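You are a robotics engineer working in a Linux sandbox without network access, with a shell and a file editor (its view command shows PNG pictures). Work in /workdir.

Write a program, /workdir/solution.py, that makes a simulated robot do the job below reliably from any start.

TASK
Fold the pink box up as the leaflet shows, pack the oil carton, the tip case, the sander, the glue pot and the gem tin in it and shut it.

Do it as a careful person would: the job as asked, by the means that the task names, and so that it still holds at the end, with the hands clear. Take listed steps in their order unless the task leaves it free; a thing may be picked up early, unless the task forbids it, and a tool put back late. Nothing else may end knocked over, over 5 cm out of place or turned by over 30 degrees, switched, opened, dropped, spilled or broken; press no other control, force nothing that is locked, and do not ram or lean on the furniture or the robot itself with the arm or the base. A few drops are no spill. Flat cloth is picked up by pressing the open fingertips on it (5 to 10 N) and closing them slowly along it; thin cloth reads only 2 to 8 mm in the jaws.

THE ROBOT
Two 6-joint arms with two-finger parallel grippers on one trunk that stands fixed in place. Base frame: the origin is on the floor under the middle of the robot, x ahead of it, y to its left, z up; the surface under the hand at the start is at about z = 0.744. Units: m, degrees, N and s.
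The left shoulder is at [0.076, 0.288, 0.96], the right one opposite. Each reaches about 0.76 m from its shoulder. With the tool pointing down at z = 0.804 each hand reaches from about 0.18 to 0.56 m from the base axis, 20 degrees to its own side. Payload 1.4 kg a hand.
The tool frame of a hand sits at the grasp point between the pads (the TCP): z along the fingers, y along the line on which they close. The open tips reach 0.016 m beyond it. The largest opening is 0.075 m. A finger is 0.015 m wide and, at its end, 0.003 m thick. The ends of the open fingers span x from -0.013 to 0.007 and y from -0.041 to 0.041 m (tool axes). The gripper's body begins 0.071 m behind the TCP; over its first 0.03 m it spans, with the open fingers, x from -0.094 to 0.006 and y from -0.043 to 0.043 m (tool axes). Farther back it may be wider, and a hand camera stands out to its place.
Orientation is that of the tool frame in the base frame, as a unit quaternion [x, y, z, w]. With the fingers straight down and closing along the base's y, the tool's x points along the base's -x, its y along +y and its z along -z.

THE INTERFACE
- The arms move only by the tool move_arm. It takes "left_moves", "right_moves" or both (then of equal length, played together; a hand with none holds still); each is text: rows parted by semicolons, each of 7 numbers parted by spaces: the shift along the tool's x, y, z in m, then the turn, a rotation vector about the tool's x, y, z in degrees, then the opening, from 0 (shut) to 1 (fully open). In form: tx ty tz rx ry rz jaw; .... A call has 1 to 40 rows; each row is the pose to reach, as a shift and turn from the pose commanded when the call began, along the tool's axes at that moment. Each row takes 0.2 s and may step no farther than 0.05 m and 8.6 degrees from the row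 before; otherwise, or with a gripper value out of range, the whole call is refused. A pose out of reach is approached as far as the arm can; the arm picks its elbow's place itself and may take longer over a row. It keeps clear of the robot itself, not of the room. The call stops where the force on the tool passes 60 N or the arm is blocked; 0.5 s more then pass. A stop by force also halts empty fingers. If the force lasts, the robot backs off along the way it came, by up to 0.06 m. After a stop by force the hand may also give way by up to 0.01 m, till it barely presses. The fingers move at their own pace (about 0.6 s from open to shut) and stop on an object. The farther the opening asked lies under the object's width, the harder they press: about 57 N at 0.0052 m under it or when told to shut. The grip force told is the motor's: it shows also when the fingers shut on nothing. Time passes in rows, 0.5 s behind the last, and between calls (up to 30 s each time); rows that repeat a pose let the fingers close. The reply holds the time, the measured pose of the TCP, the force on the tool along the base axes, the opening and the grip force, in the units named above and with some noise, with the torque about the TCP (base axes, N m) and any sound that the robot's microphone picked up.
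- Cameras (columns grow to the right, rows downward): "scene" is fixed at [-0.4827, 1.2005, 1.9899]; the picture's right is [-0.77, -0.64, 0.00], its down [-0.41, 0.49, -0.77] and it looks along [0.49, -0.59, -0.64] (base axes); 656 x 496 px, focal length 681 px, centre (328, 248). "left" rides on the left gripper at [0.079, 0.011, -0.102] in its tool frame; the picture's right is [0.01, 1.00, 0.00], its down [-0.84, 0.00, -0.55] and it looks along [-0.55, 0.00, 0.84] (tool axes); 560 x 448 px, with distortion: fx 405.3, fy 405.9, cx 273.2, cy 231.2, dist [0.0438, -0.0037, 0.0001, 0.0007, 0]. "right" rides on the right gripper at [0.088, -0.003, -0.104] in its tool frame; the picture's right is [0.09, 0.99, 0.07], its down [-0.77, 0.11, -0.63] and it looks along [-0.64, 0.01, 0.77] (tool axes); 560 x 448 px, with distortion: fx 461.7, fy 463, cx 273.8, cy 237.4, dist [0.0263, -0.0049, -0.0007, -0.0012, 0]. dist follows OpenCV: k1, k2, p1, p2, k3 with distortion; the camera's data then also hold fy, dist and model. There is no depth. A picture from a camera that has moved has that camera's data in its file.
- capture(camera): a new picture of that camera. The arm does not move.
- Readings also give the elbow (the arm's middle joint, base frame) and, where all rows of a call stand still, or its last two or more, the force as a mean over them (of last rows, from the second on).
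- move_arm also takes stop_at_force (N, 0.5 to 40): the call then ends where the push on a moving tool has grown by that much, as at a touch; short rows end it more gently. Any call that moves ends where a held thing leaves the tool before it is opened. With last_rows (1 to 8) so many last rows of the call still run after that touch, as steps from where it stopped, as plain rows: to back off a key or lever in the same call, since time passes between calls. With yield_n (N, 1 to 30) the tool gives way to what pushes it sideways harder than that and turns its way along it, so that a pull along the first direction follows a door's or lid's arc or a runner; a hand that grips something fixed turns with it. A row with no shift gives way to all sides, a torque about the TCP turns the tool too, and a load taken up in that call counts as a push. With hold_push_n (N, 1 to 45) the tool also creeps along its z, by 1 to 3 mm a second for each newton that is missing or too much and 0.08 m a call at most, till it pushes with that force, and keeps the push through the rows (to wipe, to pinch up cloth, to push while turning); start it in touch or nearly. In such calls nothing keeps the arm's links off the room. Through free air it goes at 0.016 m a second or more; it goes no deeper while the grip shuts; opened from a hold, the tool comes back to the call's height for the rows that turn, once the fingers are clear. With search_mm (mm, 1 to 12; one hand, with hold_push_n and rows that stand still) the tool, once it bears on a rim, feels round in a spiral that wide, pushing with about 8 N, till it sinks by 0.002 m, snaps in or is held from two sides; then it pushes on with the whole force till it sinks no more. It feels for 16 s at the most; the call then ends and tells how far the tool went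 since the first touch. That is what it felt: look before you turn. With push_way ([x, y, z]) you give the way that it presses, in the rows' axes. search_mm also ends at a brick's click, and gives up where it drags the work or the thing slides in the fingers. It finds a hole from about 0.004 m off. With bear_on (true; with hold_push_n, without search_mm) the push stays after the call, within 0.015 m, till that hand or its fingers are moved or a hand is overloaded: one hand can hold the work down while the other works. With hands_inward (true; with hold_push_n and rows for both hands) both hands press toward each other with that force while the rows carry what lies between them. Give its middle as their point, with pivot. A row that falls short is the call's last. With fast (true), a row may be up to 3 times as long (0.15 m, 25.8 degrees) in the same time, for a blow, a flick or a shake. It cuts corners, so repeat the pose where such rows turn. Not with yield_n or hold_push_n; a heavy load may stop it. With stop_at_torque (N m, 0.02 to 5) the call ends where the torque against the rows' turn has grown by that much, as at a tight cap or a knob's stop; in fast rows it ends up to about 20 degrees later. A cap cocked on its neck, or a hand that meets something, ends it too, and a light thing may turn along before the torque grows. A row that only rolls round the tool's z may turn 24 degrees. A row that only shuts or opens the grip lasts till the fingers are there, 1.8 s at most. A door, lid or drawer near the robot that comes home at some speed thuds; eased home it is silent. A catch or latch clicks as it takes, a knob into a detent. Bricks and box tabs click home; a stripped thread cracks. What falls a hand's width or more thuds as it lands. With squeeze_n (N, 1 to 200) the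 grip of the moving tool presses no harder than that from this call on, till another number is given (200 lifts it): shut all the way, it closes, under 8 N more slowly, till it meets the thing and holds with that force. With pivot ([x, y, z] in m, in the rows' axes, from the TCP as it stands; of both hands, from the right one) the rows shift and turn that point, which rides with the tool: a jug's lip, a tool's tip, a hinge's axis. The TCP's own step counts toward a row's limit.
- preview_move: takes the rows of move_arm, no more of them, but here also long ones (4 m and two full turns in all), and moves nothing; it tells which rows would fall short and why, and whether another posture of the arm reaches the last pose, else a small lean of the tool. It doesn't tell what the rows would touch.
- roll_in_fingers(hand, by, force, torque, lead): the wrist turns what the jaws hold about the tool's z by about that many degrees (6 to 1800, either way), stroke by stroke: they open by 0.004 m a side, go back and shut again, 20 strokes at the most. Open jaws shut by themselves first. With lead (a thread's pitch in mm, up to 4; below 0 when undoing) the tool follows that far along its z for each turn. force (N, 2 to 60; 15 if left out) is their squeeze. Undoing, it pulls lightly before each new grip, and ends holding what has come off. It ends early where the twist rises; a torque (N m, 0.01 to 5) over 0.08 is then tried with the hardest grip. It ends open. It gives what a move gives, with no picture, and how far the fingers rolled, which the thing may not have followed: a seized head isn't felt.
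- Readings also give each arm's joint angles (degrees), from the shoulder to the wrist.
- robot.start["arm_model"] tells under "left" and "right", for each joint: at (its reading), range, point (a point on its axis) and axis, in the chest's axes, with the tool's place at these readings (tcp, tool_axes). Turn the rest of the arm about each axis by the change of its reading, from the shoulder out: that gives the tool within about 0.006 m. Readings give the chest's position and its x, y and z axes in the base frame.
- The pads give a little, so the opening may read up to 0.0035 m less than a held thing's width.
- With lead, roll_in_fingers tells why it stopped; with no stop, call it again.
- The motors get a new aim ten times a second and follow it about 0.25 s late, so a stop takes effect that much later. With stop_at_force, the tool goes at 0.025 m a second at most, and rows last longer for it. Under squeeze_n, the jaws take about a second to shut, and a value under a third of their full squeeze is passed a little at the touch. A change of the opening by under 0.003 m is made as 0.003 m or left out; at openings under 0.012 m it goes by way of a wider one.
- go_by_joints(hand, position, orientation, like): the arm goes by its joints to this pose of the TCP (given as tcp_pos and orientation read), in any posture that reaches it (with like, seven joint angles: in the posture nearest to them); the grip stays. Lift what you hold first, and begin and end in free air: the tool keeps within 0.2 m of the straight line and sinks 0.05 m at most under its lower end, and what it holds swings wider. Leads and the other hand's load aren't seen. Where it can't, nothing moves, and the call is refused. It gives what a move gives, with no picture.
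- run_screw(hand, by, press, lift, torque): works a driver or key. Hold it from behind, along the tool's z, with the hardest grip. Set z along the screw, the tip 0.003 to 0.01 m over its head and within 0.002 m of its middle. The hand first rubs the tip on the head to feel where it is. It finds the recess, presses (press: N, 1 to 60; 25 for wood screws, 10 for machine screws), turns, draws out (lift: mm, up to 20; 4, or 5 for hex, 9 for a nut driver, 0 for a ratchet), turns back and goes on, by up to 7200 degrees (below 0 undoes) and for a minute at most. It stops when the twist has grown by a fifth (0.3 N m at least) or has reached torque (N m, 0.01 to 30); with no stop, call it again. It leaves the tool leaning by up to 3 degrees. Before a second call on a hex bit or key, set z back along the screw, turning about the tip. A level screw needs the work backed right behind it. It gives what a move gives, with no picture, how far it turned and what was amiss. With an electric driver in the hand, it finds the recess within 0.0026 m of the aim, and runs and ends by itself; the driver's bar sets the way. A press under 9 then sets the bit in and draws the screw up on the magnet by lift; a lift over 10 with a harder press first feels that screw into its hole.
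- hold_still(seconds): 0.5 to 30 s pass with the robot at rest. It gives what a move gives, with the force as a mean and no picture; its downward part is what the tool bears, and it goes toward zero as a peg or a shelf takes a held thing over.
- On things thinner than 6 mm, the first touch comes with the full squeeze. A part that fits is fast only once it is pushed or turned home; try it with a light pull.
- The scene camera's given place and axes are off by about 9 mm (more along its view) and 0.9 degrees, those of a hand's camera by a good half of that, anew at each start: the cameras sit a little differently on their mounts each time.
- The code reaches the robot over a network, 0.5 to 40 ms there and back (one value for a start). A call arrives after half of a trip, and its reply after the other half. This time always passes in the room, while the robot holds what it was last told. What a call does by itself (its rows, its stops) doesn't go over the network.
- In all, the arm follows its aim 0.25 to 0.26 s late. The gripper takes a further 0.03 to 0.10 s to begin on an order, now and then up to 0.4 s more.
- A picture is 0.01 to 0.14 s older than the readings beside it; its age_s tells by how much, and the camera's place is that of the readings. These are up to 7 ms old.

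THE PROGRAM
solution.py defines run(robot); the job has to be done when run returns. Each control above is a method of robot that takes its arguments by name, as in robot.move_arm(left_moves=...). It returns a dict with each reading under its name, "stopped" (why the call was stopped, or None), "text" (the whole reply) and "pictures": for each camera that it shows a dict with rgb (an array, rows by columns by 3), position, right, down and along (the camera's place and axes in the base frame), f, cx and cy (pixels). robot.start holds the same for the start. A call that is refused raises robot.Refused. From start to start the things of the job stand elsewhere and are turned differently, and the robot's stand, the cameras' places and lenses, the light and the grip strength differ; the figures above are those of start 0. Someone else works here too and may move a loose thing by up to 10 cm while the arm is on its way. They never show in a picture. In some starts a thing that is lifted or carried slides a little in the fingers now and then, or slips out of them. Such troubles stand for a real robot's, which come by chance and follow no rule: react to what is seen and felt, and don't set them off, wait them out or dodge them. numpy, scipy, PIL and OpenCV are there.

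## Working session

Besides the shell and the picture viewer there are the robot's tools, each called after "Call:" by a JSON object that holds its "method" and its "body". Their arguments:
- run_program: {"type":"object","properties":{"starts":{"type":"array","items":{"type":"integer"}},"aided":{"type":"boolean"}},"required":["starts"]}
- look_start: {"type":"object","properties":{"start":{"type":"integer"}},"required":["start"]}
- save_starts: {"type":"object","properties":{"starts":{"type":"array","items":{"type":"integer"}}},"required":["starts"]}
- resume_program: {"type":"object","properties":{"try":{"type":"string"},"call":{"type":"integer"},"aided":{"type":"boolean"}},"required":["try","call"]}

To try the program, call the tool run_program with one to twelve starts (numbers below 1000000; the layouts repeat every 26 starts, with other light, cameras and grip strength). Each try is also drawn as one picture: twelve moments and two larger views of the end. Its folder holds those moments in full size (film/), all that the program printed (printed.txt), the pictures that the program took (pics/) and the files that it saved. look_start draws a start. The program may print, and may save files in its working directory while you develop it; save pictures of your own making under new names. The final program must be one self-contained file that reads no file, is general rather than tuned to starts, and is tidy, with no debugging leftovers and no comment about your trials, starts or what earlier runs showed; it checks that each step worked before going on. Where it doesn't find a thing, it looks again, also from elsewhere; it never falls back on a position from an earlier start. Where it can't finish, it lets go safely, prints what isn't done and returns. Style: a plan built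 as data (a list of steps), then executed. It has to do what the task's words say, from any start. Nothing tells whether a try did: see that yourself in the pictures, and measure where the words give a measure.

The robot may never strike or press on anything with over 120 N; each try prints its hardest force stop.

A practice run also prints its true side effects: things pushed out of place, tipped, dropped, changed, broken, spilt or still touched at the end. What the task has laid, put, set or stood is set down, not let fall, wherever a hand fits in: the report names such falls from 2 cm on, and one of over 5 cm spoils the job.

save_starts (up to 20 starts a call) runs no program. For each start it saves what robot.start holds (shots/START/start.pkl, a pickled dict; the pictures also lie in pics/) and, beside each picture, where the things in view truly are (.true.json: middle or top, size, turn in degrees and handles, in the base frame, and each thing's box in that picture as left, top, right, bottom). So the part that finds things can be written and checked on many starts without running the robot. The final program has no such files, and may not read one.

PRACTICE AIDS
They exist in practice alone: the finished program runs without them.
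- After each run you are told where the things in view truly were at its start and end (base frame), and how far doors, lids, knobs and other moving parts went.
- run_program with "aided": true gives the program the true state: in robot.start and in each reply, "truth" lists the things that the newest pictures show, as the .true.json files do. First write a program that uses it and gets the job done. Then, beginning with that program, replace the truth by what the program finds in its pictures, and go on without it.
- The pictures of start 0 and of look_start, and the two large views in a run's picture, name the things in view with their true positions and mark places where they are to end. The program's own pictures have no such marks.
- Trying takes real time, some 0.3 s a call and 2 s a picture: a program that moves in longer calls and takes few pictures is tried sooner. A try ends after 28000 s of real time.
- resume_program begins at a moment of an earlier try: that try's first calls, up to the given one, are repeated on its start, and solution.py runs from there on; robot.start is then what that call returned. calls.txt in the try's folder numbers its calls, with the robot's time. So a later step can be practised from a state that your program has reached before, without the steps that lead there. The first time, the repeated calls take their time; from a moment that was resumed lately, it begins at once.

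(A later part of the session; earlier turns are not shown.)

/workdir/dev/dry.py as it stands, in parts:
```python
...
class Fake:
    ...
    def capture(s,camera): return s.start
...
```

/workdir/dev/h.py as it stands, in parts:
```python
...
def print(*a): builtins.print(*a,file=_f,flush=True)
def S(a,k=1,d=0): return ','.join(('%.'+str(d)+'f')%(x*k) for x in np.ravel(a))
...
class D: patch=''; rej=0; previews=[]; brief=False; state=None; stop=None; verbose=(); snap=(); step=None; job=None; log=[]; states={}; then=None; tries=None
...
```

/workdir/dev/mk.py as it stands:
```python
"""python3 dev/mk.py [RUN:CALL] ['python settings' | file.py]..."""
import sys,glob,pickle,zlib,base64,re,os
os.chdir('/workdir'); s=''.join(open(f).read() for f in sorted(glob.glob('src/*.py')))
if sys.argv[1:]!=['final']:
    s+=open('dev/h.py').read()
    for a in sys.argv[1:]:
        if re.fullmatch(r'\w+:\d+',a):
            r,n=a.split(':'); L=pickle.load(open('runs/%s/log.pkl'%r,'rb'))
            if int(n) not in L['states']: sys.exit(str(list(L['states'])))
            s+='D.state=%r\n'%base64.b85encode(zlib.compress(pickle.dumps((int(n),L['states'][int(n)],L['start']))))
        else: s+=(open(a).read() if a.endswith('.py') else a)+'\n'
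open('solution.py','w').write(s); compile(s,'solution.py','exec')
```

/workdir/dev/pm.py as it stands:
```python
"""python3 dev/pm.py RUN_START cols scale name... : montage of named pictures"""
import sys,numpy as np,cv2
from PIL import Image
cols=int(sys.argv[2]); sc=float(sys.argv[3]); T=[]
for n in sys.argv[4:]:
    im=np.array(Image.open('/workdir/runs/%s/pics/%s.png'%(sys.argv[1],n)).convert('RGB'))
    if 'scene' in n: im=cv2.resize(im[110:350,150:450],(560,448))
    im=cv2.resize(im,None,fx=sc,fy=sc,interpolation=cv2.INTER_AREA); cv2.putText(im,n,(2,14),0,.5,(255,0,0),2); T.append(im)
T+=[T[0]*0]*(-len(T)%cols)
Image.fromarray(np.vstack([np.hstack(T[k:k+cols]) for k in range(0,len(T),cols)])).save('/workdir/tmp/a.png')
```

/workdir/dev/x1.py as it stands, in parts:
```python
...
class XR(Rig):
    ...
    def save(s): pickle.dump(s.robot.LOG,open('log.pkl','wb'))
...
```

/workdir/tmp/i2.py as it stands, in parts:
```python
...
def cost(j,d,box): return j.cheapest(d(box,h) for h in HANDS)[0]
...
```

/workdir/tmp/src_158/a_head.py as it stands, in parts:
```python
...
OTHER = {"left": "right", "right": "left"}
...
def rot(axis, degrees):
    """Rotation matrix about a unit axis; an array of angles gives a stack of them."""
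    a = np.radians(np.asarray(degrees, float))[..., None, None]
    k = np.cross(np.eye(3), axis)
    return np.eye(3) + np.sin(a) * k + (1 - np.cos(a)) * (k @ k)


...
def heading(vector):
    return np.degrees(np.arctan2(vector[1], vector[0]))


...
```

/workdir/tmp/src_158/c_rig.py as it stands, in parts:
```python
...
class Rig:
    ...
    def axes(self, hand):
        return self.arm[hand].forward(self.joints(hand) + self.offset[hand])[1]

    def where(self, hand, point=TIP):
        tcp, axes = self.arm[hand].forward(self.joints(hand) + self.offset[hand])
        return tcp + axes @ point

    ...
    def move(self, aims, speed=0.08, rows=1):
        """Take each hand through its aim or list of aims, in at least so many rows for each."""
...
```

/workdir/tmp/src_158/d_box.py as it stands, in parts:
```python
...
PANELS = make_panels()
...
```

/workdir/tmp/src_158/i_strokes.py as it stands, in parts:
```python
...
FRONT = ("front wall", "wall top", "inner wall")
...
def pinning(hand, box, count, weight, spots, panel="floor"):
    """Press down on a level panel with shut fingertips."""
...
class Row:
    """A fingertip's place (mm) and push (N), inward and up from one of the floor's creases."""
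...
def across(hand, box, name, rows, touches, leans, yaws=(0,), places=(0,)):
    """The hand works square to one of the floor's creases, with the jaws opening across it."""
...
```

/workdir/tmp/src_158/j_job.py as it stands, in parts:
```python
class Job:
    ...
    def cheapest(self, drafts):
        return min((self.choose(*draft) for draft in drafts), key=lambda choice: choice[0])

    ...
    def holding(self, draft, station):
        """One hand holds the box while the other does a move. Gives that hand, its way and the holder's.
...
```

Call:
{"method": "resume_program", "body": {"try": "161_start210", "call": 49, "aided": true}}

```text
start 210: the program ran to its end; ended at 219 s after 119 calls; force stops 0; side effects: none; picture: runs/164_start210/film.png
truly, at the start (base frame, m): pink box middle [0.451, 0.2, 0.741], turned -82.0 degrees; oil carton middle [0.339, -0.073, 0.757], turned -93.0 degrees; pink box inside top [0.452, 0.2, 0.742], turned -82.0 degrees; tip case middle [0.419, -0.074, 0.756], turned -98.0 degrees; sander middle [0.466, -0.109, 0.757], turned 50.0 degrees; glue pot middle [0.517, -0.117, 0.757], turned -18.0 degrees; gem tin middle [0.552, -0.156, 0.757], turned -85.0 degrees; kit goods board middle [0.461, -0.094, 0.744], turned 76.0 degrees; pink box inner wall middle [0.297, 0.179, 0.741], turned to -0.0 degrees (shut 90.0, open 0.0); pink box right front ear middle [0.365, 0.067, 0.741], turned to -0.0 degrees (shut 90.0, open 0.0); pink box wall top middle [0.324, 0.183, 0.741], turned to -0.0 degrees (shut 90.0, open 0.0); pink box front wall middle [0.351, 0.187, 0.741], turned to -0.0 degrees (shut 90.0, open 0.0); pink box right side middle [0.467, 0.08, 0.741], turned to 0.0 degrees (shut 90.0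, open 0.0); pink box left front ear middle [0.333, 0.306, 0.741], turned to -0.0 degrees (shut 90.0, open 0.0); pink box left side middle [0.435, 0.32, 0.741], turned to 0.0 degrees (shut 90.0, open 0.0); pink box right back ear middle [0.566, 0.094, 0.741], turned to 0.0 degrees (shut 90.0, open 0.0)
truly, at the end (base frame, m): pink box middle [0.451, 0.2, 0.741], turned -82.0 degrees; oil carton middle [0.339, -0.073, 0.757], turned -93.0 degrees; pink box inside top [0.453, 0.2, 0.742], turned -82.0 degrees; tip case middle [0.419, -0.074, 0.756], turned -98.0 degrees; pink box right front ear middle [0.365, 0.067, 0.741], turned to 0.0 degrees (shut 90.0, open 0.0); pink box right side middle [0.467, 0.08, 0.741], turned to 0.1 degrees (shut 90.0, open 0.0); pink box front wall middle [0.351, 0.186, 0.741], turned to 0.0 degrees (shut 90.0, open 0.0); pink box left front ear middle [0.333, 0.306, 0.741], turned to 0.0 degrees (shut 90.0, open 0.0); pink box left side middle [0.435, 0.32, 0.741], turned to 0.0 degrees (shut 90.0, open 0.0); pink box wall top middle [0.324, 0.183, 0.741], turned to -0.0 degrees (shut 90.0, open 0.0); pink box inner wall middle [0.297, 0.179, 0.741], turned to -0.0 degrees (shut 90.0, open 0.0); kit goods board middle [0.461, -0.094, 0.744], turned 76.0 degrees; pink box right back ear middle [0.566, 0.094, 0.741], turned to 0.0 degrees (shut 90.0, open 0.0); pink box back wall middle [0.551, 0.213, 0.741], turned to 0.0 degrees (shut 90.0, open 0.0); pink box left back ear middle [0.534, 0.333, 0.741], turned to -0.0 degrees (shut 90.0, open 0.0); pink box right lid wing middle [0.663, 0.117, 0.741], turned to -0.0 degrees (shut 90.0, open 0.0)
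truly, parts that move: pink box inner wall turns from 90 (shut) to 0 (open) degrees: -0 at the start, -0 to -0 on the way, -0 at the end; pink box right front ear turns from 90 (shut) to 0 (open) degrees: -0 at the start, -0 to -0 on the way, 0 at the end; pink box wall top turns from 90 (shut) to 0 (open) degrees: -0 at the start, -0 to -0 on the way, -0 at the end; pink box front wall turns from 90 (shut) to 0 (open) degrees: -0 at the start, -0 to -0 on the way, 0 at the end; pink box right side turns from 90 (shut) to 0 (open) degrees: 0 at the start, 0 to 8.5 on the way, 0.1 at the end; pink box left front ear turns from 90 (shut) to 0 (open) degrees: -0 at the start, -0 to -0 on the way, 0 at the end; pink box left side turns from 90 (shut) to 0 (open) degrees: 0 at the start, 0 to 0 on the way, 0 at the end; pink box right back ear turns from 90 (shut) to 0 (open) degrees: 0 at the start, 0 to 0 on the way, 0 at the end
```

```bash
cd /workdir && grep -E "^T|^lean|Error|!!|stand|shift" runs/164_*/log.txt | cut -c1-160
```

```text
  .stand right -,0.2 rej0 1s
T (20, 10, 0, 22, 14, 13) r lev-1 3,1:-0 68,21:0
T (20, 10, 0, 22, 14, 13) r lev-1 3,1:0 65,19:0
  .stand right -,0.1 rej0 1s
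T (20, 10, 10, 22, 14, 13) r lev-2 3,3:0 7,-3:8 77,45:0
T (20, 10, 10, 22, 14, 13) r lev-1 3,2:0 7,-4:7 79,46:0
  .stand right -,0.2 rej0 1s
T (20, 15, 0, 22, 14, 13) r lev-2 3,2:0 7,-2:8 81,50:0
T (20, 15, 0, 22, 14, 13) r lev-2 3,1:-0 64,23:0
  .stand right -,0.1 rej0 1s
T (20, 15, 5, 18, 14, 13) r lev-2 3,1:0 10,-0:2 76,43:-0
T (20, 15, 5, 18, 14, 13) r lev-1 3,1:-0 58,18:0
  .stand right -,0.2 rej0 1s
T (12, 12, -3, 22, 14, 13) r lev-2 3,1:0 77,29:0
T (12, 12, -3, 22, 14, 13) r lev-2 3,2:0 7,-5:7 92,57:0
  .stand right -,0.2 rej0 1s
T (20, 12, 0, 22, 12, 11) r lev-1 4,1:0 7,-3:7 66,38:0
T (20, 12, 0, 22, 12, 11) r lev-2 3,2:0 7,-2:7 67,40:0
  .stand right -,0.2 rej0 1s
T (20, 0, 0, 22, 14, 13) r lev-2 3,2:0 64,29:0
T (20, 0, 0, 22, 14, 13) r lev-2 3,2:0 39,11:0
```

```bash
cd /workdir && cat > dev/e72.py <<'E'
D.stop='left side and right side'
def xdraft(name,tilt,P,W,ln,box,hand):
    rows=[Row((-58, 50), tilt, 45), Row((-58, 13), tilt, 45), Row((-58, 0), tilt, 45, (0, -3.5)),
                Row((-50, 0), tilt, 45, (2, -1.7)), Row((-46, 0), tilt, 45, (3.5, -1.7)),
                Row((-46, 0), tilt, 45, (6, -3)), Row((-46, 0), tilt, 45, (P, -4)),
                *(Row((-46, rise), tilt, 45, (P, 0)) for rise in range(9,33,3)),Row((-46,0),tilt,45,(12,-2)),Row((-50,10),tilt,45),Row((-68, 34), tilt, 45)]
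    line=np.clip(0.385-box.origin[0],-0.055,0.055)*X*ln
    stroke=across(hand,box,name,rows,(),(-20,-10,0,10,20),(0,),(line@PANELS[name].hinge,))
    hold = pinning(OTHER[hand], box, len(stroke.aims), W, np.outer((-60, -40, -20, 10), PANELS[name].way)+1000*line)
    hold.aims = [replace(pin, force=pin.force - 0.5 * (1 - Z) * aim.force) for pin, aim in zip(hold.aims, stroke.aims)]
    return [box] * len(stroke.aims), [stroke, hold]
def _then(job):
    name='right side'; rig=job.rig; sp=rig.robot
    for v in VAR:
        c=job.cheapest([xdraft(name,*v,job.box,'right')])[0]
        if c>1: print('T',v,'cost',c); continue
        with job.holding(partial(xdraft, name,*v), (0.37, 0.07, 0)) as (hand, aims, H):
            F=rot(Z,job.box.turn+heading(-PANELS[name].way))
            rig.move({hand: aims[:3]}, 0.06); lev=(rig.where(hand) - aims[2].at) * Z
            aims = [replace(aim, at=aim.at + lev) for aim in aims]; out=[]
            rig.move({hand: aims[3:7], OTHER[hand]: H[3:7]}, rows=3); e=(rig.where(hand)-aims[6].at)@F; out=[S(e,1000)]
            for i in range(7,len(aims)-3):
                if e[0]>.04 or sp.T[name]['now']>17: break
                rig.move({hand: aims[i], OTHER[hand]: H[i]}, rows=3); e=(rig.where(hand)-aims[i].at)@F
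                out.append('%.0f'%sp.T[name]['now'])
            print('T',v,'c%.1f'%c,'lean %.0f'%np.degrees(np.arcsin((F.T@aims[0].axes[:,2])[1])),*out,'e',S(e,1000))
            rig.move({hand: aims[-3+(e[0]>.04):], OTHER[hand]: H[-3:]}, rows=3)
D.then=_then
VAR=[(22,16,26,0),(30,16,26,0),(22,16,26,1),(22,20,32,0),(30,23,36,1),(22,23,36,1),(30,23,36,0),(22,23,36,0),(14,23,36,1),(38,26,38,1),(30,26,38,1)]
E
python3 dev/mk.py 161_start210:49 dev/e72.py
```

```text
(no output)
```

Call:
{"method": "resume_program", "body": {"try": "161_start210", "call": 49, "aided": true}}

```text
start 210: the program ran to its end; ended at 124 s after 74 calls; force stops 0; side effects: starter box is still touched; picture: runs/165_start210/film.png
truly, at the start (base frame, m): pink box middle [0.451, 0.2, 0.741], turned -82.0 degrees; oil carton middle [0.339, -0.073, 0.757], turned -93.0 degrees; pink box inside top [0.452, 0.2, 0.742], turned -82.0 degrees; tip case middle [0.419, -0.074, 0.756], turned -98.0 degrees; sander middle [0.466, -0.109, 0.757], turned 50.0 degrees; glue pot middle [0.517, -0.117, 0.757], turned -18.0 degrees; gem tin middle [0.552, -0.156, 0.757], turned -85.0 degrees; kit goods board middle [0.461, -0.094, 0.744], turned 76.0 degrees; pink box inner wall middle [0.297, 0.179, 0.741], turned to -0.0 degrees (shut 90.0, open 0.0); pink box right front ear middle [0.365, 0.067, 0.741], turned to -0.0 degrees (shut 90.0, open 0.0); pink box wall top middle [0.324, 0.183, 0.741], turned to -0.0 degrees (shut 90.0, open 0.0); pink box front wall middle [0.351, 0.187, 0.741], turned to -0.0 degrees (shut 90.0, open 0.0); pink box right side middle [0.467, 0.08, 0.741], turned to 0.0 degrees (shut 90.0, open 0.0); pink box left front ear middle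 [0.333, 0.306, 0.741], turned to -0.0 degrees (shut 90.0, open 0.0); pink box left side middle [0.435, 0.32, 0.741], turned to 0.0 degrees (shut 90.0, open 0.0); pink box right back ear middle [0.566, 0.094, 0.741], turned to 0.0 degrees (shut 90.0, open 0.0)
truly, at the end (base frame, m): pink box middle [0.451, 0.2, 0.741], turned -82.0 degrees; oil carton middle [0.339, -0.073, 0.757], turned -93.0 degrees; pink box inside top [0.452, 0.2, 0.742], turned -82.0 degrees; tip case middle [0.419, -0.074, 0.756], turned -98.0 degrees; sander middle [0.466, -0.109, 0.757], turned 50.0 degrees; pink box right front ear middle [0.365, 0.067, 0.741], turned to 0.0 degrees (shut 90.0, open 0.0); pink box right side middle [0.467, 0.08, 0.741], turned to 0.3 degrees (shut 90.0, open 0.0); pink box left front ear middle [0.333, 0.306, 0.741], turned to 0.0 degrees (shut 90.0, open 0.0); pink box front wall middle [0.351, 0.187, 0.741], turned to 0.0 degrees (shut 90.0, open 0.0); pink box left side middle [0.435, 0.32, 0.741], turned to 0.0 degrees (shut 90.0, open 0.0); pink box wall top middle [0.324, 0.183, 0.741], turned to 0.0 degrees (shut 90.0, open 0.0); pink box inner wall middle [0.297, 0.18, 0.741], turned to -0.0 degrees (shut 90.0, open 0.0); pink box right back ear middle [0.566, 0.094, 0.741], turned to 0.0 degrees (shut 90.0, open 0.0); kit goods board middle [0.461, -0.094, 0.744], turned 76.0 degrees; pink box left back ear middle [0.534, 0.333, 0.741], turned to 0.0 degrees (shut 90.0, open 0.0); pink box back wall middle [0.551, 0.213, 0.741], turned to 0.0 degrees (shut 90.0, open 0.0)
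truly, parts that move: pink box inner wall turns from 90 (shut) to 0 (open) degrees: -0 at the start, -0 to -0 on the way, -0 at the end; pink box right front ear turns from 90 (shut) to 0 (open) degrees: -0 at the start, -0 to -0 on the way, 0 at the end; pink box wall top turns from 90 (shut) to 0 (open) degrees: -0 at the start, -0 to -0 on the way, 0 at the end; pink box front wall turns from 90 (shut) to 0 (open) degrees: -0 at the start, -0 to -0 on the way, 0 at the end; pink box right side turns from 90 (shut) to 0 (open) degrees: 0 at the start, 0 to 6 on the way, 0.3 at the end; pink box left front ear turns from 90 (shut) to 0 (open) degrees: -0 at the start, -0 to -0 on the way, 0 at the end; pink box left side turns from 90 (shut) to 0 (open) degrees: 0 at the start, 0 to 0 on the way, 0 at the end; pink box right back ear turns from 90 (shut) to 0 (open) degrees: 0 at the start, 0 to 0 on the way, 0 at the end
```

```bash
cd /workdir && grep -E "^T|^lean|Error|!!|shift" runs/165_*/log.txt | cut -c1-160
```

```text
T (22, 16, 26, 0) c0.1 lean -10 7,3,4 5 0 e 95,24,43
T (30, 16, 26, 0) c0.1 lean -10 7,4,3 0 e 73,18,37
T (22, 16, 26, 1) c0.5 lean 0 6,2,3 4 6 0 e 88,5,49
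T (22, 20, 32, 0) c0.1 lean -10 10,5,4 2 0 e 120,36,56
  !! 121 stopped in row 3 (right hand): the arm was blocked; the commanded pose is now the measured one
```

```bash
cd /workdir && cat > dev/e72.py <<'E'
D.stop='left side and right side'
def xdraft(name,tilt,P,R,n,ln,gap,box,hand):
    rows=[Row((-58, 50), tilt, gap), Row((-58, 13), tilt, gap), Row((-58, 0), tilt, gap, (0, -3.5)),
                Row((-50, 0), tilt, gap, (2, -1.7)), Row((-46, 0), tilt, gap, (3.5, -1.7)),
                Row((-46, 0), tilt, gap, (6, -4)), Row((-46, 0), tilt, gap, (P, -5)),
                Row((-46, R), tilt, gap, (P, 0)),Row((-46,0),tilt,gap,(12,-2)),Row((-50,10),tilt,gap),Row((-68, 34), tilt, gap)]
    stroke=across(hand,box,name,rows,(),(ln,99))
    stroke.cost[2:]=9
    hold = pinning(OTHER[hand], box, len(stroke.aims), 26, np.outer((-60, -40, -20, 10), PANELS[name].way))
    hold.aims = [replace(pin, force=pin.force - 0.5 * (1 - Z) * aim.force) for pin, aim in zip(hold.aims, stroke.aims)]
    return [box] * len(stroke.aims), [stroke, hold]
def _then(job):
    name='right side'; rig=job.rig; sp=rig.robot
    for v in VAR:
        c=job.cheapest([xdraft(name,*v,job.box,'right')])[0]
        if c>1: print('T',v,'cost',c); continue
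        with job.holding(partial(xdraft, name,*v), (0.37, 0.07, 0)) as (hand, way, H):
          F=rot(Z,job.box.turn+heading(-PANELS[name].way)); out=[]
          for rep in range(3):
            aims=way; rig.move({hand: aims[:3]}, 0.06); lev=(rig.where(hand) - aims[2].at) * Z
            aims = [replace(aim, at=aim.at + lev) for aim in aims]
            rig.move({hand: aims[3:7], OTHER[hand]: H[3:7]}, rows=3); e=(rig.where(hand)-aims[6].at)@F; out+=['|',S(e[::2],1000)]
            if e[0]<.04:
                rig.move({hand: aims[7], OTHER[hand]: H[7]},1, rows=v[3]); e=(rig.where(hand)-aims[7].at)@F
                out.append('%.0f'%sp.T[name]['now'] if e[0]<.04 else 'X')
            rig.move({hand: aims[-3+(e[0]>.04):], OTHER[hand]: H[-3:]}, rows=3); out.append('(%.1f)'%sp.T[name]['now'])
          print('T',v,'c%.1f'%c,*out)
D.then=_then
VAR=[(8,16,22,8,-10,45),(8,16,22,2,-10,45),(8,12,22,2,-10,45),(8,16,22,2,0,45),(4,16,22,2,-10,75),(4,16,22,8,-10,75),(0,16,22,2,-10,0),(-8,16,22,2,-10,0),(8,16,28,2,-10,45),(4,16,28,2,-10,75),(8,16,34,1,-10,45)]
E
python3 dev/mk.py 161_start210:49 dev/e72.py
```

```text
(no output)
```

Call:
{"method": "resume_program", "body": {"try": "161_start210", "call": 49, "aided": true}}

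```text
start 210: the program ran to its end; ended at 29 s after 0 calls; force stops 0; side effects: none; picture: runs/166_start210/film.png
truly, at the start (base frame, m): pink box middle [0.451, 0.2, 0.741], turned -82.0 degrees; oil carton middle [0.339, -0.073, 0.757], turned -93.0 degrees; pink box inside top [0.452, 0.2, 0.742], turned -82.0 degrees; tip case middle [0.419, -0.074, 0.756], turned -98.0 degrees; sander middle [0.466, -0.109, 0.757], turned 50.0 degrees; glue pot middle [0.517, -0.117, 0.757], turned -18.0 degrees; gem tin middle [0.552, -0.156, 0.757], turned -85.0 degrees; kit goods board middle [0.461, -0.094, 0.744], turned 76.0 degrees; pink box inner wall middle [0.297, 0.179, 0.741], turned to -0.0 degrees (shut 90.0, open 0.0); pink box right front ear middle [0.365, 0.067, 0.741], turned to -0.0 degrees (shut 90.0, open 0.0); pink box wall top middle [0.324, 0.183, 0.741], turned to -0.0 degrees (shut 90.0, open 0.0); pink box front wall middle [0.351, 0.187, 0.741], turned to -0.0 degrees (shut 90.0, open 0.0); pink box right side middle [0.467, 0.08, 0.741], turned to 0.0 degrees (shut 90.0, open 0.0); pink box left front ear middle [0.333, 0.306, 0.741], turned to -0.0 degrees (shut 90.0, open 0.0); pink box left side middle [0.435, 0.32, 0.741], turned to 0.0 degrees (shut 90.0, open 0.0); pink box right back ear middle [0.566, 0.094, 0.741], turned to 0.0 degrees (shut 90.0, open 0.0)
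truly, at the end (base frame, m): pink box middle [0.451, 0.2, 0.741], turned -82.0 degrees; oil carton middle [0.339, -0.073, 0.757], turned -93.0 degrees; pink box inside top [0.452, 0.2, 0.742], turned -82.0 degrees; tip case middle [0.419, -0.074, 0.756], turned -98.0 degrees; sander middle [0.466, -0.109, 0.757], turned 50.0 degrees; glue pot middle [0.517, -0.117, 0.757], turned -18.0 degrees; gem tin middle [0.552, -0.156, 0.757], turned -85.0 degrees; pink box left side middle [0.435, 0.32, 0.741], turned to 0.0 degrees (shut 90.0, open 0.0); pink box right side middle [0.467, 0.08, 0.741], turned to 0.0 degrees (shut 90.0, open 0.0); pink box right front ear middle [0.365, 0.067, 0.741], turned to -0.0 degrees (shut 90.0, open 0.0); pink box left back ear middle [0.534, 0.332, 0.741], turned to 0.0 degrees (shut 90.0, open 0.0); pink box left front ear middle [0.333, 0.306, 0.741], turned to -0.0 degrees (shut 90.0, open 0.0); pink box front wall middle [0.351, 0.187, 0.741], turned to -0.0 degrees (shut 90.0, open 0.0); pink box wall top middle [0.324, 0.183, 0.741], turned to -0.0 degrees (shut 90.0, open 0.0); pink box right back ear middle [0.566, 0.094, 0.741], turned to 0.0 degrees (shut 90.0, open 0.0); pink box back wall middle [0.551, 0.213, 0.741], turned to -0.0 degrees (shut 90.0, open 0.0)
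truly, parts that move: pink box inner wall turns from 90 (shut) to 0 (open) degrees: -0 at the start, -0 to -0 on the way, -0 at the end; pink box right front ear turns from 90 (shut) to 0 (open) degrees: -0 at the start, -0 to -0 on the way, -0 at the end; pink box wall top turns from 90 (shut) to 0 (open) degrees: -0 at the start, -0 to -0 on the way, -0 at the end; pink box front wall turns from 90 (shut) to 0 (open) degrees: -0 at the start, -0 to -0 on the way, -0 at the end; pink box right side turns from 90 (shut) to 0 (open) degrees: 0 at the start, 0 to 0 on the way, 0 at the end; pink box left front ear turns from 90 (shut) to 0 (open) degrees: -0 at the start, -0 to -0 on the way, -0 at the end; pink box left side turns from 90 (shut) to 0 (open) degrees: 0 at the start, 0 to 0 on the way, 0 at the end; pink box right back ear turns from 90 (shut) to 0 (open) degrees: 0 at the start, 0 to 0 on the way, 0 at the end
```

```bash
cd /workdir && grep -E "^T|^lean|Error|!!|shift" runs/166_*/log.txt | cut -c1-160
```

```text
T (8, 16, 22, 8, -10, 45) cost inf
T (8, 16, 22, 2, -10, 45) cost inf
T (8, 12, 22, 2, -10, 45) cost inf
T (8, 16, 22, 2, 0, 45) cost inf
T (4, 16, 22, 2, -10, 75) cost inf
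T (4, 16, 22, 8, -10, 75) cost inf
T (0, 16, 22, 2, -10, 0) cost inf
T (-8, 16, 22, 2, -10, 0) cost inf
T (8, 16, 28, 2, -10, 45) cost inf
T (4, 16, 28, 2, -10, 75) cost inf
T (8, 16, 34, 1, -10, 45) cost inf
```

```bash
cd /workdir && python3 - <<'E'
s=open('dev/e72.py').read()
s=s.replace("    stroke=across(hand,box,name,rows,(),(ln,99))","    line=-0.06*X\n    stroke=across(hand,box,name,rows,(),(ln,99),(0,),(line@PANELS[name].hinge,))").replace("10), PANELS[name].way))","10), PANELS[name].way)+1000*line)")
open('dev/e72.py','w').write(s)
E
python3 dev/mk.py 161_start210:49 dev/e72.py
```

```text
(no output)
```

Call:
{"method": "resume_program", "body": {"try": "161_start210", "call": 49, "aided": true}}

```text
start 210: the program ran to its end; ended at 101 s after 46 calls; force stops 0; side effects: the hand isn't clear of starter box; picture: runs/167_start210/film.png
truly, at the start (base frame, m): pink box middle [0.451, 0.2, 0.741], turned -82.0 degrees; oil carton middle [0.339, -0.073, 0.757], turned -93.0 degrees; pink box inside top [0.452, 0.2, 0.742], turned -82.0 degrees; tip case middle [0.419, -0.074, 0.756], turned -98.0 degrees; sander middle [0.466, -0.109, 0.757], turned 50.0 degrees; glue pot middle [0.517, -0.117, 0.757], turned -18.0 degrees; gem tin middle [0.552, -0.156, 0.757], turned -85.0 degrees; kit goods board middle [0.461, -0.094, 0.744], turned 76.0 degrees; pink box inner wall middle [0.297, 0.179, 0.741], turned to -0.0 degrees (shut 90.0, open 0.0); pink box right front ear middle [0.365, 0.067, 0.741], turned to -0.0 degrees (shut 90.0, open 0.0); pink box wall top middle [0.324, 0.183, 0.741], turned to -0.0 degrees (shut 90.0, open 0.0); pink box front wall middle [0.351, 0.187, 0.741], turned to -0.0 degrees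 (shut 90.0, open 0.0); pink box right side middle [0.467, 0.08, 0.741], turned to 0.0 degrees (shut 90.0, open 0.0); pink box left front ear middle [0.333, 0.306, 0.741], turned to -0.0 degrees (shut 90.0, open 0.0); pink box left side middle [0.435, 0.32, 0.741], turned to 0.0 degrees (shut 90.0, open 0.0); pink box right back ear middle [0.566, 0.094, 0.741], turned to 0.0 degrees (shut 90.0, open 0.0)
truly, at the end (base frame, m): pink box middle [0.451, 0.2, 0.741], turned -82.0 degrees; oil carton middle [0.339, -0.073, 0.757], turned -93.0 degrees; pink box inside top [0.452, 0.2, 0.742], turned -82.0 degrees; tip case middle [0.419, -0.074, 0.756], turned -98.0 degrees; pink box right front ear middle [0.365, 0.067, 0.741], turned to 0.0 degrees (shut 90.0, open 0.0); pink box left front ear middle [0.333, 0.306, 0.741], turned to 0.0 degrees (shut 90.0, open 0.0); pink box front wall middle [0.351, 0.187, 0.741], turned to 0.0 degrees (shut 90.0, open 0.0); pink box right side middle [0.467, 0.08, 0.741], turned to 0.2 degrees (shut 90.0, open 0.0); pink box wall top middle [0.324, 0.183, 0.741], turned to -0.0 degrees (shut 90.0, open 0.0); pink box left side middle [0.435, 0.32, 0.741], turned to 0.0 degrees (shut 90.0, open 0.0); pink box inner wall middle [0.297, 0.18, 0.741], turned to -0.0 degrees (shut 90.0, open 0.0); pink box right back ear middle [0.566, 0.094, 0.741], turned to 0.0 degrees (shut 90.0, open 0.0); pink box left back ear middle [0.534, 0.332, 0.741], turned to -0.0 degrees (shut 90.0, open 0.0); pink box back wall middle [0.551, 0.213, 0.741], turned to 0.0 degrees (shut 90.0, open 0.0); kit goods board middle [0.461, -0.094, 0.744], turned 76.0 degrees; pink box lid middle [0.645, 0.226, 0.741], turned to -0.0 degrees (shut 90.0, open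 0.0)
truly, parts that move: pink box inner wall turns from 90 (shut) to 0 (open) degrees: -0 at the start, -0 to -0 on the way, -0 at the end; pink box right front ear turns from 90 (shut) to 0 (open) degrees: -0 at the start, -0 to -0 on the way, 0 at the end; pink box wall top turns from 90 (shut) to 0 (open) degrees: -0 at the start, -0 to -0 on the way, -0 at the end; pink box front wall turns from 90 (shut) to 0 (open) degrees: -0 at the start, -0 to -0 on the way, 0 at the end; pink box right side turns from 90 (shut) to 0 (open) degrees: 0 at the start, 0 to 0.2 on the way, 0.2 at the end; pink box left front ear turns from 90 (shut) to 0 (open) degrees: -0 at the start, -0 to -0 on the way, 0 at the end; pink box left side turns from 90 (shut) to 0 (open) degrees: 0 at the start, 0 to 0 on the way, 0 at the end; pink box right back ear turns from 90 (shut) to 0 (open) degrees: 0 at the start, 0 to 0 on the way, 0 at the end
```

```bash
cd /workdir && grep -E "^T|^lean|Error|!!|shift" runs/167_*/log.txt | cut -c1-160
```

```text
T (8, 16, 22, 8, -10, 45) c0.8 | 7,2 X (0.0) | 7,2 X (0.1) | 7,2 X (0.2)
  !! 93 stopped in row 2 (right hand): the arm was blocked; the commanded pose is now the measured one
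```

```bash
cd /workdir && cat > dev/e73.py <<'E'
D.stop='left side and right side'
def xdraft(name,tilt,P,box,hand):
    gap=45
    rows=[Row((-58, 50), tilt, gap), Row((-58, 13), tilt, gap), Row((-58, 0), tilt, gap, (0, -3.5)),
                Row((-50, 0), tilt, gap, (2, -1.7)), Row((-46, 0), tilt, gap, (3.5, -1.7)),
                Row((-46, 0), tilt, gap, (6, -4)), Row((-46, 0), tilt, gap, (P, -5)),
                *(Row((-46, R), tilt, gap, (P, 0)) for R in (6,11,15,18,21,24,27)),Row((-68, 34), tilt, gap)]
    stroke=across(hand,box,name,rows,(),(-20,-10,0,10,20))
    hold = pinning(OTHER[hand], box, len(stroke.aims), 26, np.outer((-60, -40, -20, 10), PANELS[name].way))
    hold.aims = [replace(pin, force=pin.force - 0.5 * (1 - Z) * aim.force) for pin, aim in zip(hold.aims, stroke.aims)]
    return [box] * len(stroke.aims), [stroke, hold]
def _then(job):
    from PIL import Image
    name='right side'; rig=job.rig; sp=rig.robot; T=[]
    with job.holding(partial(xdraft, name,8,16), (0.37, 0.07, 0)) as (hand, way, H):
            F=rot(Z,job.box.turn+heading(-PANELS[name].way))
            aims=way; rig.move({hand: aims[:3]}, 0.06); lev=(rig.where(hand) - aims[2].at) * Z
            aims = [replace(aim, at=aim.at + lev) for aim in aims]
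            for i in range(2,len(aims)):
                rig.move({hand: aims[i], OTHER[hand]: H[max(i,3)]}, rows=3); e=(rig.where(hand)-aims[i].at)@F
                print('T',i,S(e,1000,1),'F',S(np.array(rig.reply[hand+'_contact_force'])@F,1,1),'g%.1f'%(1000*rig.gap(hand)),'%.1f'%sp.T[name]['now'])
                if i not in(3,4) and e[0]<.03 and i<len(aims)-1: Image.fromarray(np.uint8(sp.capture(camera=hand)['pictures'][hand]['rgb'])).save('c%02d.png'%i)
D.then=_then
E
python3 dev/mk.py 161_start210:49 dev/e73.py
```

```text
(no output)
```

Call:
{"method": "resume_program", "body": {"try": "161_start210", "call": 49, "aided": true}}

```text
start 210: the program ran to its end; ended at 59 s after 31 calls; force stops 0; side effects: none; picture: runs/168_start210/film.png
truly, at the start (base frame, m): pink box middle [0.451, 0.2, 0.741], turned -82.0 degrees; oil carton middle [0.339, -0.073, 0.757], turned -93.0 degrees; pink box inside top [0.452, 0.2, 0.742], turned -82.0 degrees; tip case middle [0.419, -0.074, 0.756], turned -98.0 degrees; sander middle [0.466, -0.109, 0.757], turned 50.0 degrees; glue pot middle [0.517, -0.117, 0.757], turned -18.0 degrees; gem tin middle [0.552, -0.156, 0.757], turned -85.0 degrees; kit goods board middle [0.461, -0.094, 0.744], turned 76.0 degrees; pink box inner wall middle [0.297, 0.179, 0.741], turned to -0.0 degrees (shut 90.0, open 0.0); pink box right front ear middle [0.365, 0.067, 0.741], turned to -0.0 degrees (shut 90.0, open 0.0); pink box wall top middle [0.324, 0.183, 0.741], turned to -0.0 degrees (shut 90.0, open 0.0); pink box front wall middle [0.351, 0.187, 0.741], turned to -0.0 degrees (shut 90.0, open 0.0); pink box right side middle [0.467, 0.08, 0.741], turned to 0.0 degrees (shut 90.0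, open 0.0); pink box left front ear middle [0.333, 0.306, 0.741], turned to -0.0 degrees (shut 90.0, open 0.0); pink box left side middle [0.435, 0.32, 0.741], turned to 0.0 degrees (shut 90.0, open 0.0); pink box right back ear middle [0.566, 0.094, 0.741], turned to 0.0 degrees (shut 90.0, open 0.0)
truly, at the end (base frame, m): pink box middle [0.451, 0.2, 0.741], turned -82.0 degrees; oil carton middle [0.339, -0.073, 0.757], turned -93.0 degrees; pink box inside top [0.453, 0.2, 0.742], turned -82.0 degrees; tip case middle [0.419, -0.074, 0.756], turned -98.0 degrees; sander middle [0.466, -0.109, 0.757], turned 50.0 degrees; pink box right side middle [0.467, 0.08, 0.741], turned to -0.0 degrees (shut 90.0, open 0.0); pink box left side middle [0.435, 0.32, 0.741], turned to 0.0 degrees (shut 90.0, open 0.0); pink box right front ear middle [0.365, 0.067, 0.741], turned to 0.0 degrees (shut 90.0, open 0.0); pink box right back ear middle [0.566, 0.094, 0.741], turned to 0.0 degrees (shut 90.0, open 0.0); pink box left back ear middle [0.534, 0.333, 0.741], turned to 0.0 degrees (shut 90.0, open 0.0); pink box left front ear middle [0.333, 0.306, 0.741], turned to -0.0 degrees (shut 90.0, open 0.0); pink box front wall middle [0.351, 0.187, 0.741], turned to 0.0 degrees (shut 90.0, open 0.0); pink box back wall middle [0.551, 0.213, 0.741], turned to 0.0 degrees (shut 90.0, open 0.0); kit goods board middle [0.461, -0.094, 0.744], turned 76.0 degrees; pink box wall top middle [0.324, 0.183, 0.741], turned to -0.0 degrees (shut 90.0, open 0.0); pink box inner wall middle [0.297, 0.18, 0.741], turned to -0.0 degrees (shut 90.0, open 0.0)
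truly, parts that move: pink box inner wall turns from 90 (shut) to 0 (open) degrees: -0 at the start, -0 to -0 on the way, -0 at the end; pink box right front ear turns from 90 (shut) to 0 (open) degrees: -0 at the start, -0 to -0 on the way, 0 at the end; pink box wall top turns from 90 (shut) to 0 (open) degrees: -0 at the start, -0 to -0 on the way, -0 at the end; pink box front wall turns from 90 (shut) to 0 (open) degrees: -0 at the start, -0 to -0 on the way, 0 at the end; pink box right side turns from 90 (shut) to 0 (open) degrees: 0 at the start, 0 to 9.8 on the way, -0 at the end; pink box left front ear turns from 90 (shut) to 0 (open) degrees: -0 at the start, -0 to -0 on the way, -0 at the end; pink box left side turns from 90 (shut) to 0 (open) degrees: 0 at the start, 0 to 0 on the way, 0 at the end; pink box right back ear turns from 90 (shut) to 0 (open) degrees: 0 at the start, 0 to 0 on the way, 0 at the end
```

```bash
cd /workdir && grep -E "^T|^lean|Error|!!|shift" runs/168_*/log.txt | cut -c1-160; python3 - <<'E'
import glob,numpy as np,cv2
from PIL import Image
T=[]
for f in sorted(glob.glob('runs/168_*/c??.png'))[:8]:
    im=cv2.resize(np.array(Image.open(f))[180:250,180:250],None,fx=4,fy=4,interpolation=cv2.INTER_CUBIC); cv2.putText(im,f[-6:-4],(2,14),0,.5,(255,0,0),2); T.append(im)
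T+=[T[0]*0]*(-len(T)%4)
Image.fromarray(np.vstack([np.hstack(T[k:k+4]) for k in range(0,len(T),4)])).save('tmp/a.png')
E
```

```text
T 2 -4.0,5.1,0.3 F 0.3,-0.0,7.0 g45.0 0.0
T 3 4.3,3.4,1.8 F -5.3,5.7,4.2 g45.2 -0.0
T 4 1.8,3.6,2.0 F -2.8,0.5,3.0 g45.2 -0.0
T 5 2.9,4.1,1.7 F -4.2,-1.2,5.1 g45.4 -0.0
T 6 8.1,5.1,3.5 F -9.1,-8.5,4.7 g46.2 -0.0
T 7 8.1,4.4,-0.4 F -21.5,11.2,-0.5 g46.4 1.6
T 8 8.2,3.8,-4.3 F -12.5,-0.9,-1.8 g46.2 2.3
T 9 8.3,4.0,-5.0 F -12.5,-3.8,-1.6 g46.2 6.1
T 10 8.8,3.9,-4.4 F -11.4,-3.2,-2.4 g46.2 9.8
T 11 77.0,10.9,15.1 F -0.2,-2.1,-4.5 g45.0 -0.0
T 12 114.5,11.0,47.8 F 1.4,-0.8,-1.8 g45.0 -0.0
T 13 115.6,10.1,50.7 F 0.6,-1.0,-1.4 g45.0 -0.0
T 14 1.9,0.7,0.2 F 8.6,-12.5,-1.4 g45.0 -0.0
```

View /workdir/tmp/a.png

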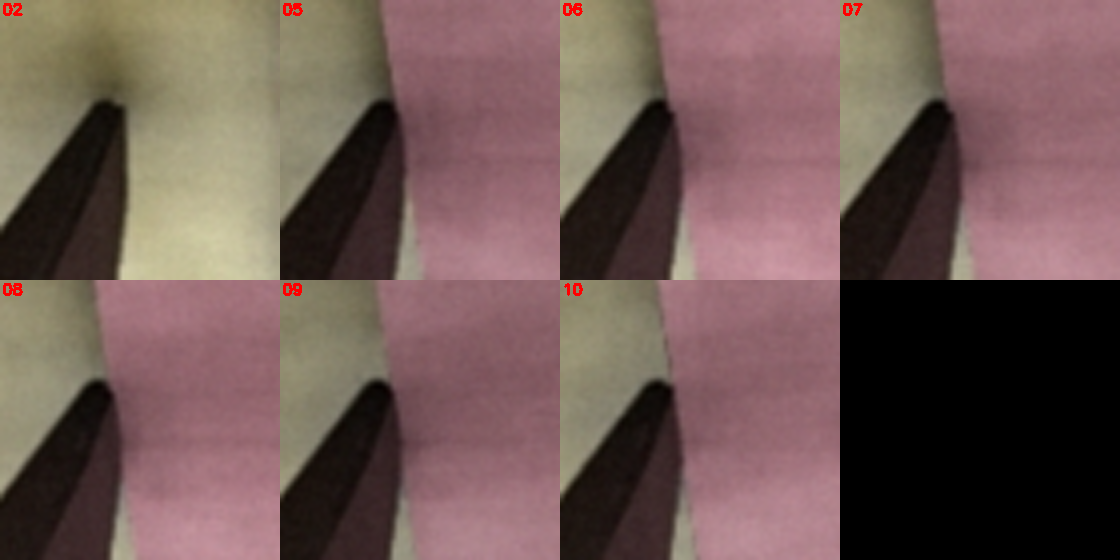

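```bash
cd /workdir
cat src/l_*.py; cat runs/158_start211/printed.txt | uniq -c | cut -c1-100; grep -c . runs/158_start211/calls.txt; grep -n "hold_still\|go_by" runs/158_start211/calls.txt | awk '{printf "%s:%s ",$1,substr($4,1,4)}' | sed -E 's/[0-9]+:([0-9]+:)/\1/g' | cut -c1-400
```

```text
GOODS = ("oil carton", "tip case", "sander", "glue pot", "gem tin")
# Places on the floor (mm) that leave room for the fingers, the wings and the flap.
CUBOID_SLOTS = [(29, -41, 0), (29, 37, 0), (-21, 40, 0)]
TIN_SLOTS = [(-21, -21, 0), (-21, -62, 0)]


def free_slots(job, good):
    slots = np.array(TIN_SLOTS if good.round else CUBOID_SLOTS) / 1000
    taken = sum((other.block.distance(slots) < 0.01 for other in job.packed.values()), np.zeros(len(slots)))
    return slots[taken == taken.min()] + CARD / 2 * Z


def floor_at(job, place):
    place = np.r_[place[:2], job.box.origin[2]]
    on_board, in_box = (block.distance(place) < 0.001 for block in (job.planner.obstacles["board"], job.box.slab("floor")))
    return job.planner.table + (CARD if in_box else BOARD * on_board)


def in_box_axes(job, good):
    return replace(good, origin=(good.origin - job.box.origin) @ rot(Z, job.box.turn),
                   turn=0 if good.round else good.turn - job.box.turn)


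def tick_off(job):
    """Count as packed what lies in the box, clear of where the wings and the flap come down."""
    for name, good in list(job.goods.items()):
        u, v, _ = in_box_axes(job, good).corners.T
        if -0.058 < u.min() and u.max() < 0.08 and abs(v).max() < 0.089:
            job.packed[name] = in_box_axes(job, forget(job, name))


def note(job, goods):
    job.goods |= goods
    job.planner.obstacles |= {name: good.block for name, good in goods.items()}
    return goods


def sight(job, views):
    """Note the unpacked goods that the views show, and return them. On the pink floor, hues can deceive."""
    def possible(name, good):
        if name in job.packed or any(other.near(in_box_axes(job, good)) for other in job.packed.values()):
            return False
        return name in job.carried or job.box.slab("floor").distance(good.origin) > 0.01

    return note(job, {name: good for view in views for name, good in find_goods(view, partial(floor_at, job))
                      if possible(name, good)})


def forget(job, name):
    del job.planner.obstacles[name]
    return job.goods.pop(name)


def seek(job, name, *first):
    """Look for a thing: at the given places, then on and around the board and the box."""
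    board, box = job.planner.obstacles["board"], job.box.origin
    board.high[2] = BOARD  # from now on each thing on it is kept clear of singly
    around = [board.shift + board.turn @ (x, y, 0) for x, y in ((0, 0), (0.13, 0), (-0.13, 0), (0, 0.1), (0, -0.1))]
    for place, swing in zip((*first, *around, (board.shift + box) / 2, box), cycle((-30, 10))):
        with suppress(Failed):
            if name in sight(job, job.pictures([box, place], swing, 78)[:2]):
                return tick_off(job)
    raise Failed(f"the {name} is nowhere to be seen")


def effort(job, good):
    """The cost of the best way to pick a thing up."""
    return min(job.planner.rate(picking(h, good), repeat(job.box), 1)[1][0] for h in HANDS)


def rake(job, name):
    """Rake a thing over the board to where it is easier to pick up. Tells whether that was worth while."""
    def trouble(by):
        way = good.corners + np.linspace(0.3, 1, 4)[:, None, None] * by
        room = min([other.block.distance(way).mean(0).min() for other in job.goods.values()], default=1)
        moved = replace(good, origin=good.origin + by)
        return effort(job, moved) + 0.4 * shortfall(max(room, 0), 0.015) + 50 * max(board.distance(moved.origin + 0.3 * by), 0)

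    board, now, good = job.planner.obstacles["board"], effort(job, job.goods[name]), forget(job, name)
    length, turn = grid((0.04, 0.07), np.arange(0, 360, 30) + good.turn)
    shifts = length[:, None] * rot(Z, turn)[:, :, 0]
    troubles = np.array([trouble(by) for by in shifts])
    note(job, {name: good})
    strokes = [raking(h, name, good, shifts[k], troubles[k] - troubles.min()) for k in np.argsort(troubles)[:8] for h in HANDS]
    choice = job.cheapest(([job.box] * 5, [stroke, job.viewer(OTHER[stroke.hand], job.box.origin, 5)]) for stroke in strokes)
    if troubles.min() + choice[0] / 2 + 0.3 > now:
        return False
    hand, way, _ = job.engage(choice)
    forget(job, name)
    job.rig.settle(hand, way[1:])
    seek(job, name, way[3].at)
    return True


@contextmanager
def carrying(job, hand):
    """If a move fails, lower what the hand holds before it is let go."""
    try:
        yield
    except Failed:
        aim = job.rig.aim[hand].about(TIP)
        if job.rig.gap(hand) > 0.012:
            job.rig.move({hand: replace(aim.shifted((floor_at(job, aim.at) + 0.01 - aim.at[2]) * Z), jaw=0)}, 0.04)
        raise


def stow(job, name):
    """Take a thing with a light grip, set it down in its slot and see where it lies."""
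    def draft(box, hand):
        return [box] * 8, [packing(hand, planned, box, free_slots(job, planned)), job.viewer(OTHER[hand], box.origin, 8)]

    rig, planned = job.rig, job.goods[name]
    hand, way, _ = job.engage(job.stand(draft, (0.34, 0.04, -25)))
    box = job.box
    job.glance()
    forget(job, name)
    if name not in sight(job, [job.eyes.take(hand)]):
        before, job.unseen[name] = job.unseen.get(name), planned
        if not (before and before.near(planned)):
            raise Failed(f"the {name} is not to be seen from close by")
        note(job, {name: planned})  # a look from elsewhere has shown that it does lie here
    good = job.goods[name]
    if not good.near(planned):
        raise Failed(f"the {name} is not where it was")
    good = replace(forget(job, name), turn=planned.turn + wrap(good.turn - planned.turn, 180))
    _, above, hover, grasp, lifted = (aim.carried(planned, good) for aim in way[:5])
    over, low, laid = (replace(aim.carried(box, job.box), jaw=0) for aim in way[5:])

    rig.squeeze = 7
    rig.move({hand: above})
    if rig.settle(hand, [hover, grasp])[2] < -0.011:
        raise Failed(f"the fingers do not get down beside the {name}")
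    for gap in (good.width - 0.005, 0):  # told to shut at once, the fingers could overshoot and crush it
        rig.move({hand: [replace(rig.aim[hand], jaw=gap / OPENING)] * 6})
    job.expect(hand, 0.018, 0.045, f"the fingers missed the {name}")
    job.carried.add(name)
    with carrying(job, hand):
        rig.move({hand: replace(lifted, jaw=0)})
        rig.travel(job.planner.route({hand: over}, job.box)[0], {hand: over})
        job.expect(hand, 0.012, 0.045, f"the {name} has slipped out")
        rig.settle(hand, [low, replace(laid.shifted(0.004 * Z), force=-Z)])  # a carton must not be pressed on the floor
    jaw = (rig.gap(hand) + 0.012) / OPENING
    rig.move({hand: [replace(rig.aim[hand], jaw=jaw), replace(over, jaw=jaw)]}, rows=5)
    rig.squeeze = 200
    seek(job, name, job.box.origin, laid.at)


def pack(job, name):
    """A thing that is hard to get at waits for the easier ones, or is raked to a better place."""
    for missing in (other for other in GOODS if other not in job.goods | job.packed):
        with suppress(Failed):
            seek(job, missing)
    if name not in job.packed and job.goods:
        efforts = {other: effort(job, good) for other, good in job.goods.items()}
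        first = name if efforts.get(name, 1) < 0.7 else min(efforts, key=efforts.get)
        if efforts[first] < 0.7 or not rake(job, first):
            stow(job, first)
    return name in job.packed
      1 tip case: the tip case is nowhere to be seen
      1 Not done: pack the tip case; pack the sander; pack the glue pot; pack the gem tin; shut the 
1679
116:hold 141:hold 183:hold 219:hold 257:hold 317:hold 488:hold 506:hold 544:hold 627:hold 683:hold 862:go_b 863:go_b 866:go_b 867:go_b 1674:go_b 1675:go_b 1678:go_b 1679:go_b 
```

```bash
cd /workdir && sed -n 683,800p runs/158_start211/calls.txt | awk '{printf "%s%s ",($4=="move_arm"?$1:""),substr($4,1,1)}'; echo; ls runs/158_start211/pics | grep png | sort -n | awk -F_ '$1>700 && $1<860' | sed 's/.png//' | tr '\n' ' '
```

```text
h 684m 685m p p 688m c c c p p 694m c c c p p 700m c c c p p p p p p p p p p 714m c c c c 719m 720m 721m 722m 723m 724m 725m 726m 727m 728m 729m p p 732m c c c p p p p p p p p p p p p p p p p p p p p p p p p p p p p p p p p p p p p p p p p 776m 777m 778m 779m p p 782m c c c p p p p 790m c c c c 795m 796m 797m 798m 799m 800m 
701_right 702_scene 707_left 708_right 709_scene 718_left 719_right 720_scene 724_left 725_right 726_scene 730_left 731_right 732_scene 744_left 745_right 746_scene 747_right 762_left 763_right 764_scene 812_left 813_right 814_scene 820_left 821_right 822_scene 823_right 840_left 841_right 842_scene 846_left 847_right 848_scene 852_left 853_right 854_scene 858_left 859_right 
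```

```bash
cd /workdir && python3 dev/pm.py 158_start211 3 0.65 747_right 764_scene 814_scene 823_right 822_scene 842_scene 841_right 847_right 853_right; sed -n 790,812p runs/158_start211/calls.txt | tr '\n' ';'
```

```text
790 1017.9 s move_arm;791 1017.9 s capture;792 1017.9 s capture;793 1018.0 s capture;794 1018.0 s capture;795 1019.3 s move_arm;796 1020.4 s move_arm;797 1021.5 s move_arm;798 1024.5 s move_arm;799 1026.2 s move_arm;800 1027.9 s move_arm;801 1031.9 s move_arm;802 1033.8 s move_arm;803 1034.9 s move_arm;804 1036.1 s move_arm;805 1037.2 s move_arm;806 1038.3 s move_arm;807 1040.8 s move_arm;808 1041.3 s preview_move;809 1041.3 s preview_move;810 1045.6 s move_arm;811 1045.6 s capture;812 1045.6 s capture;
```

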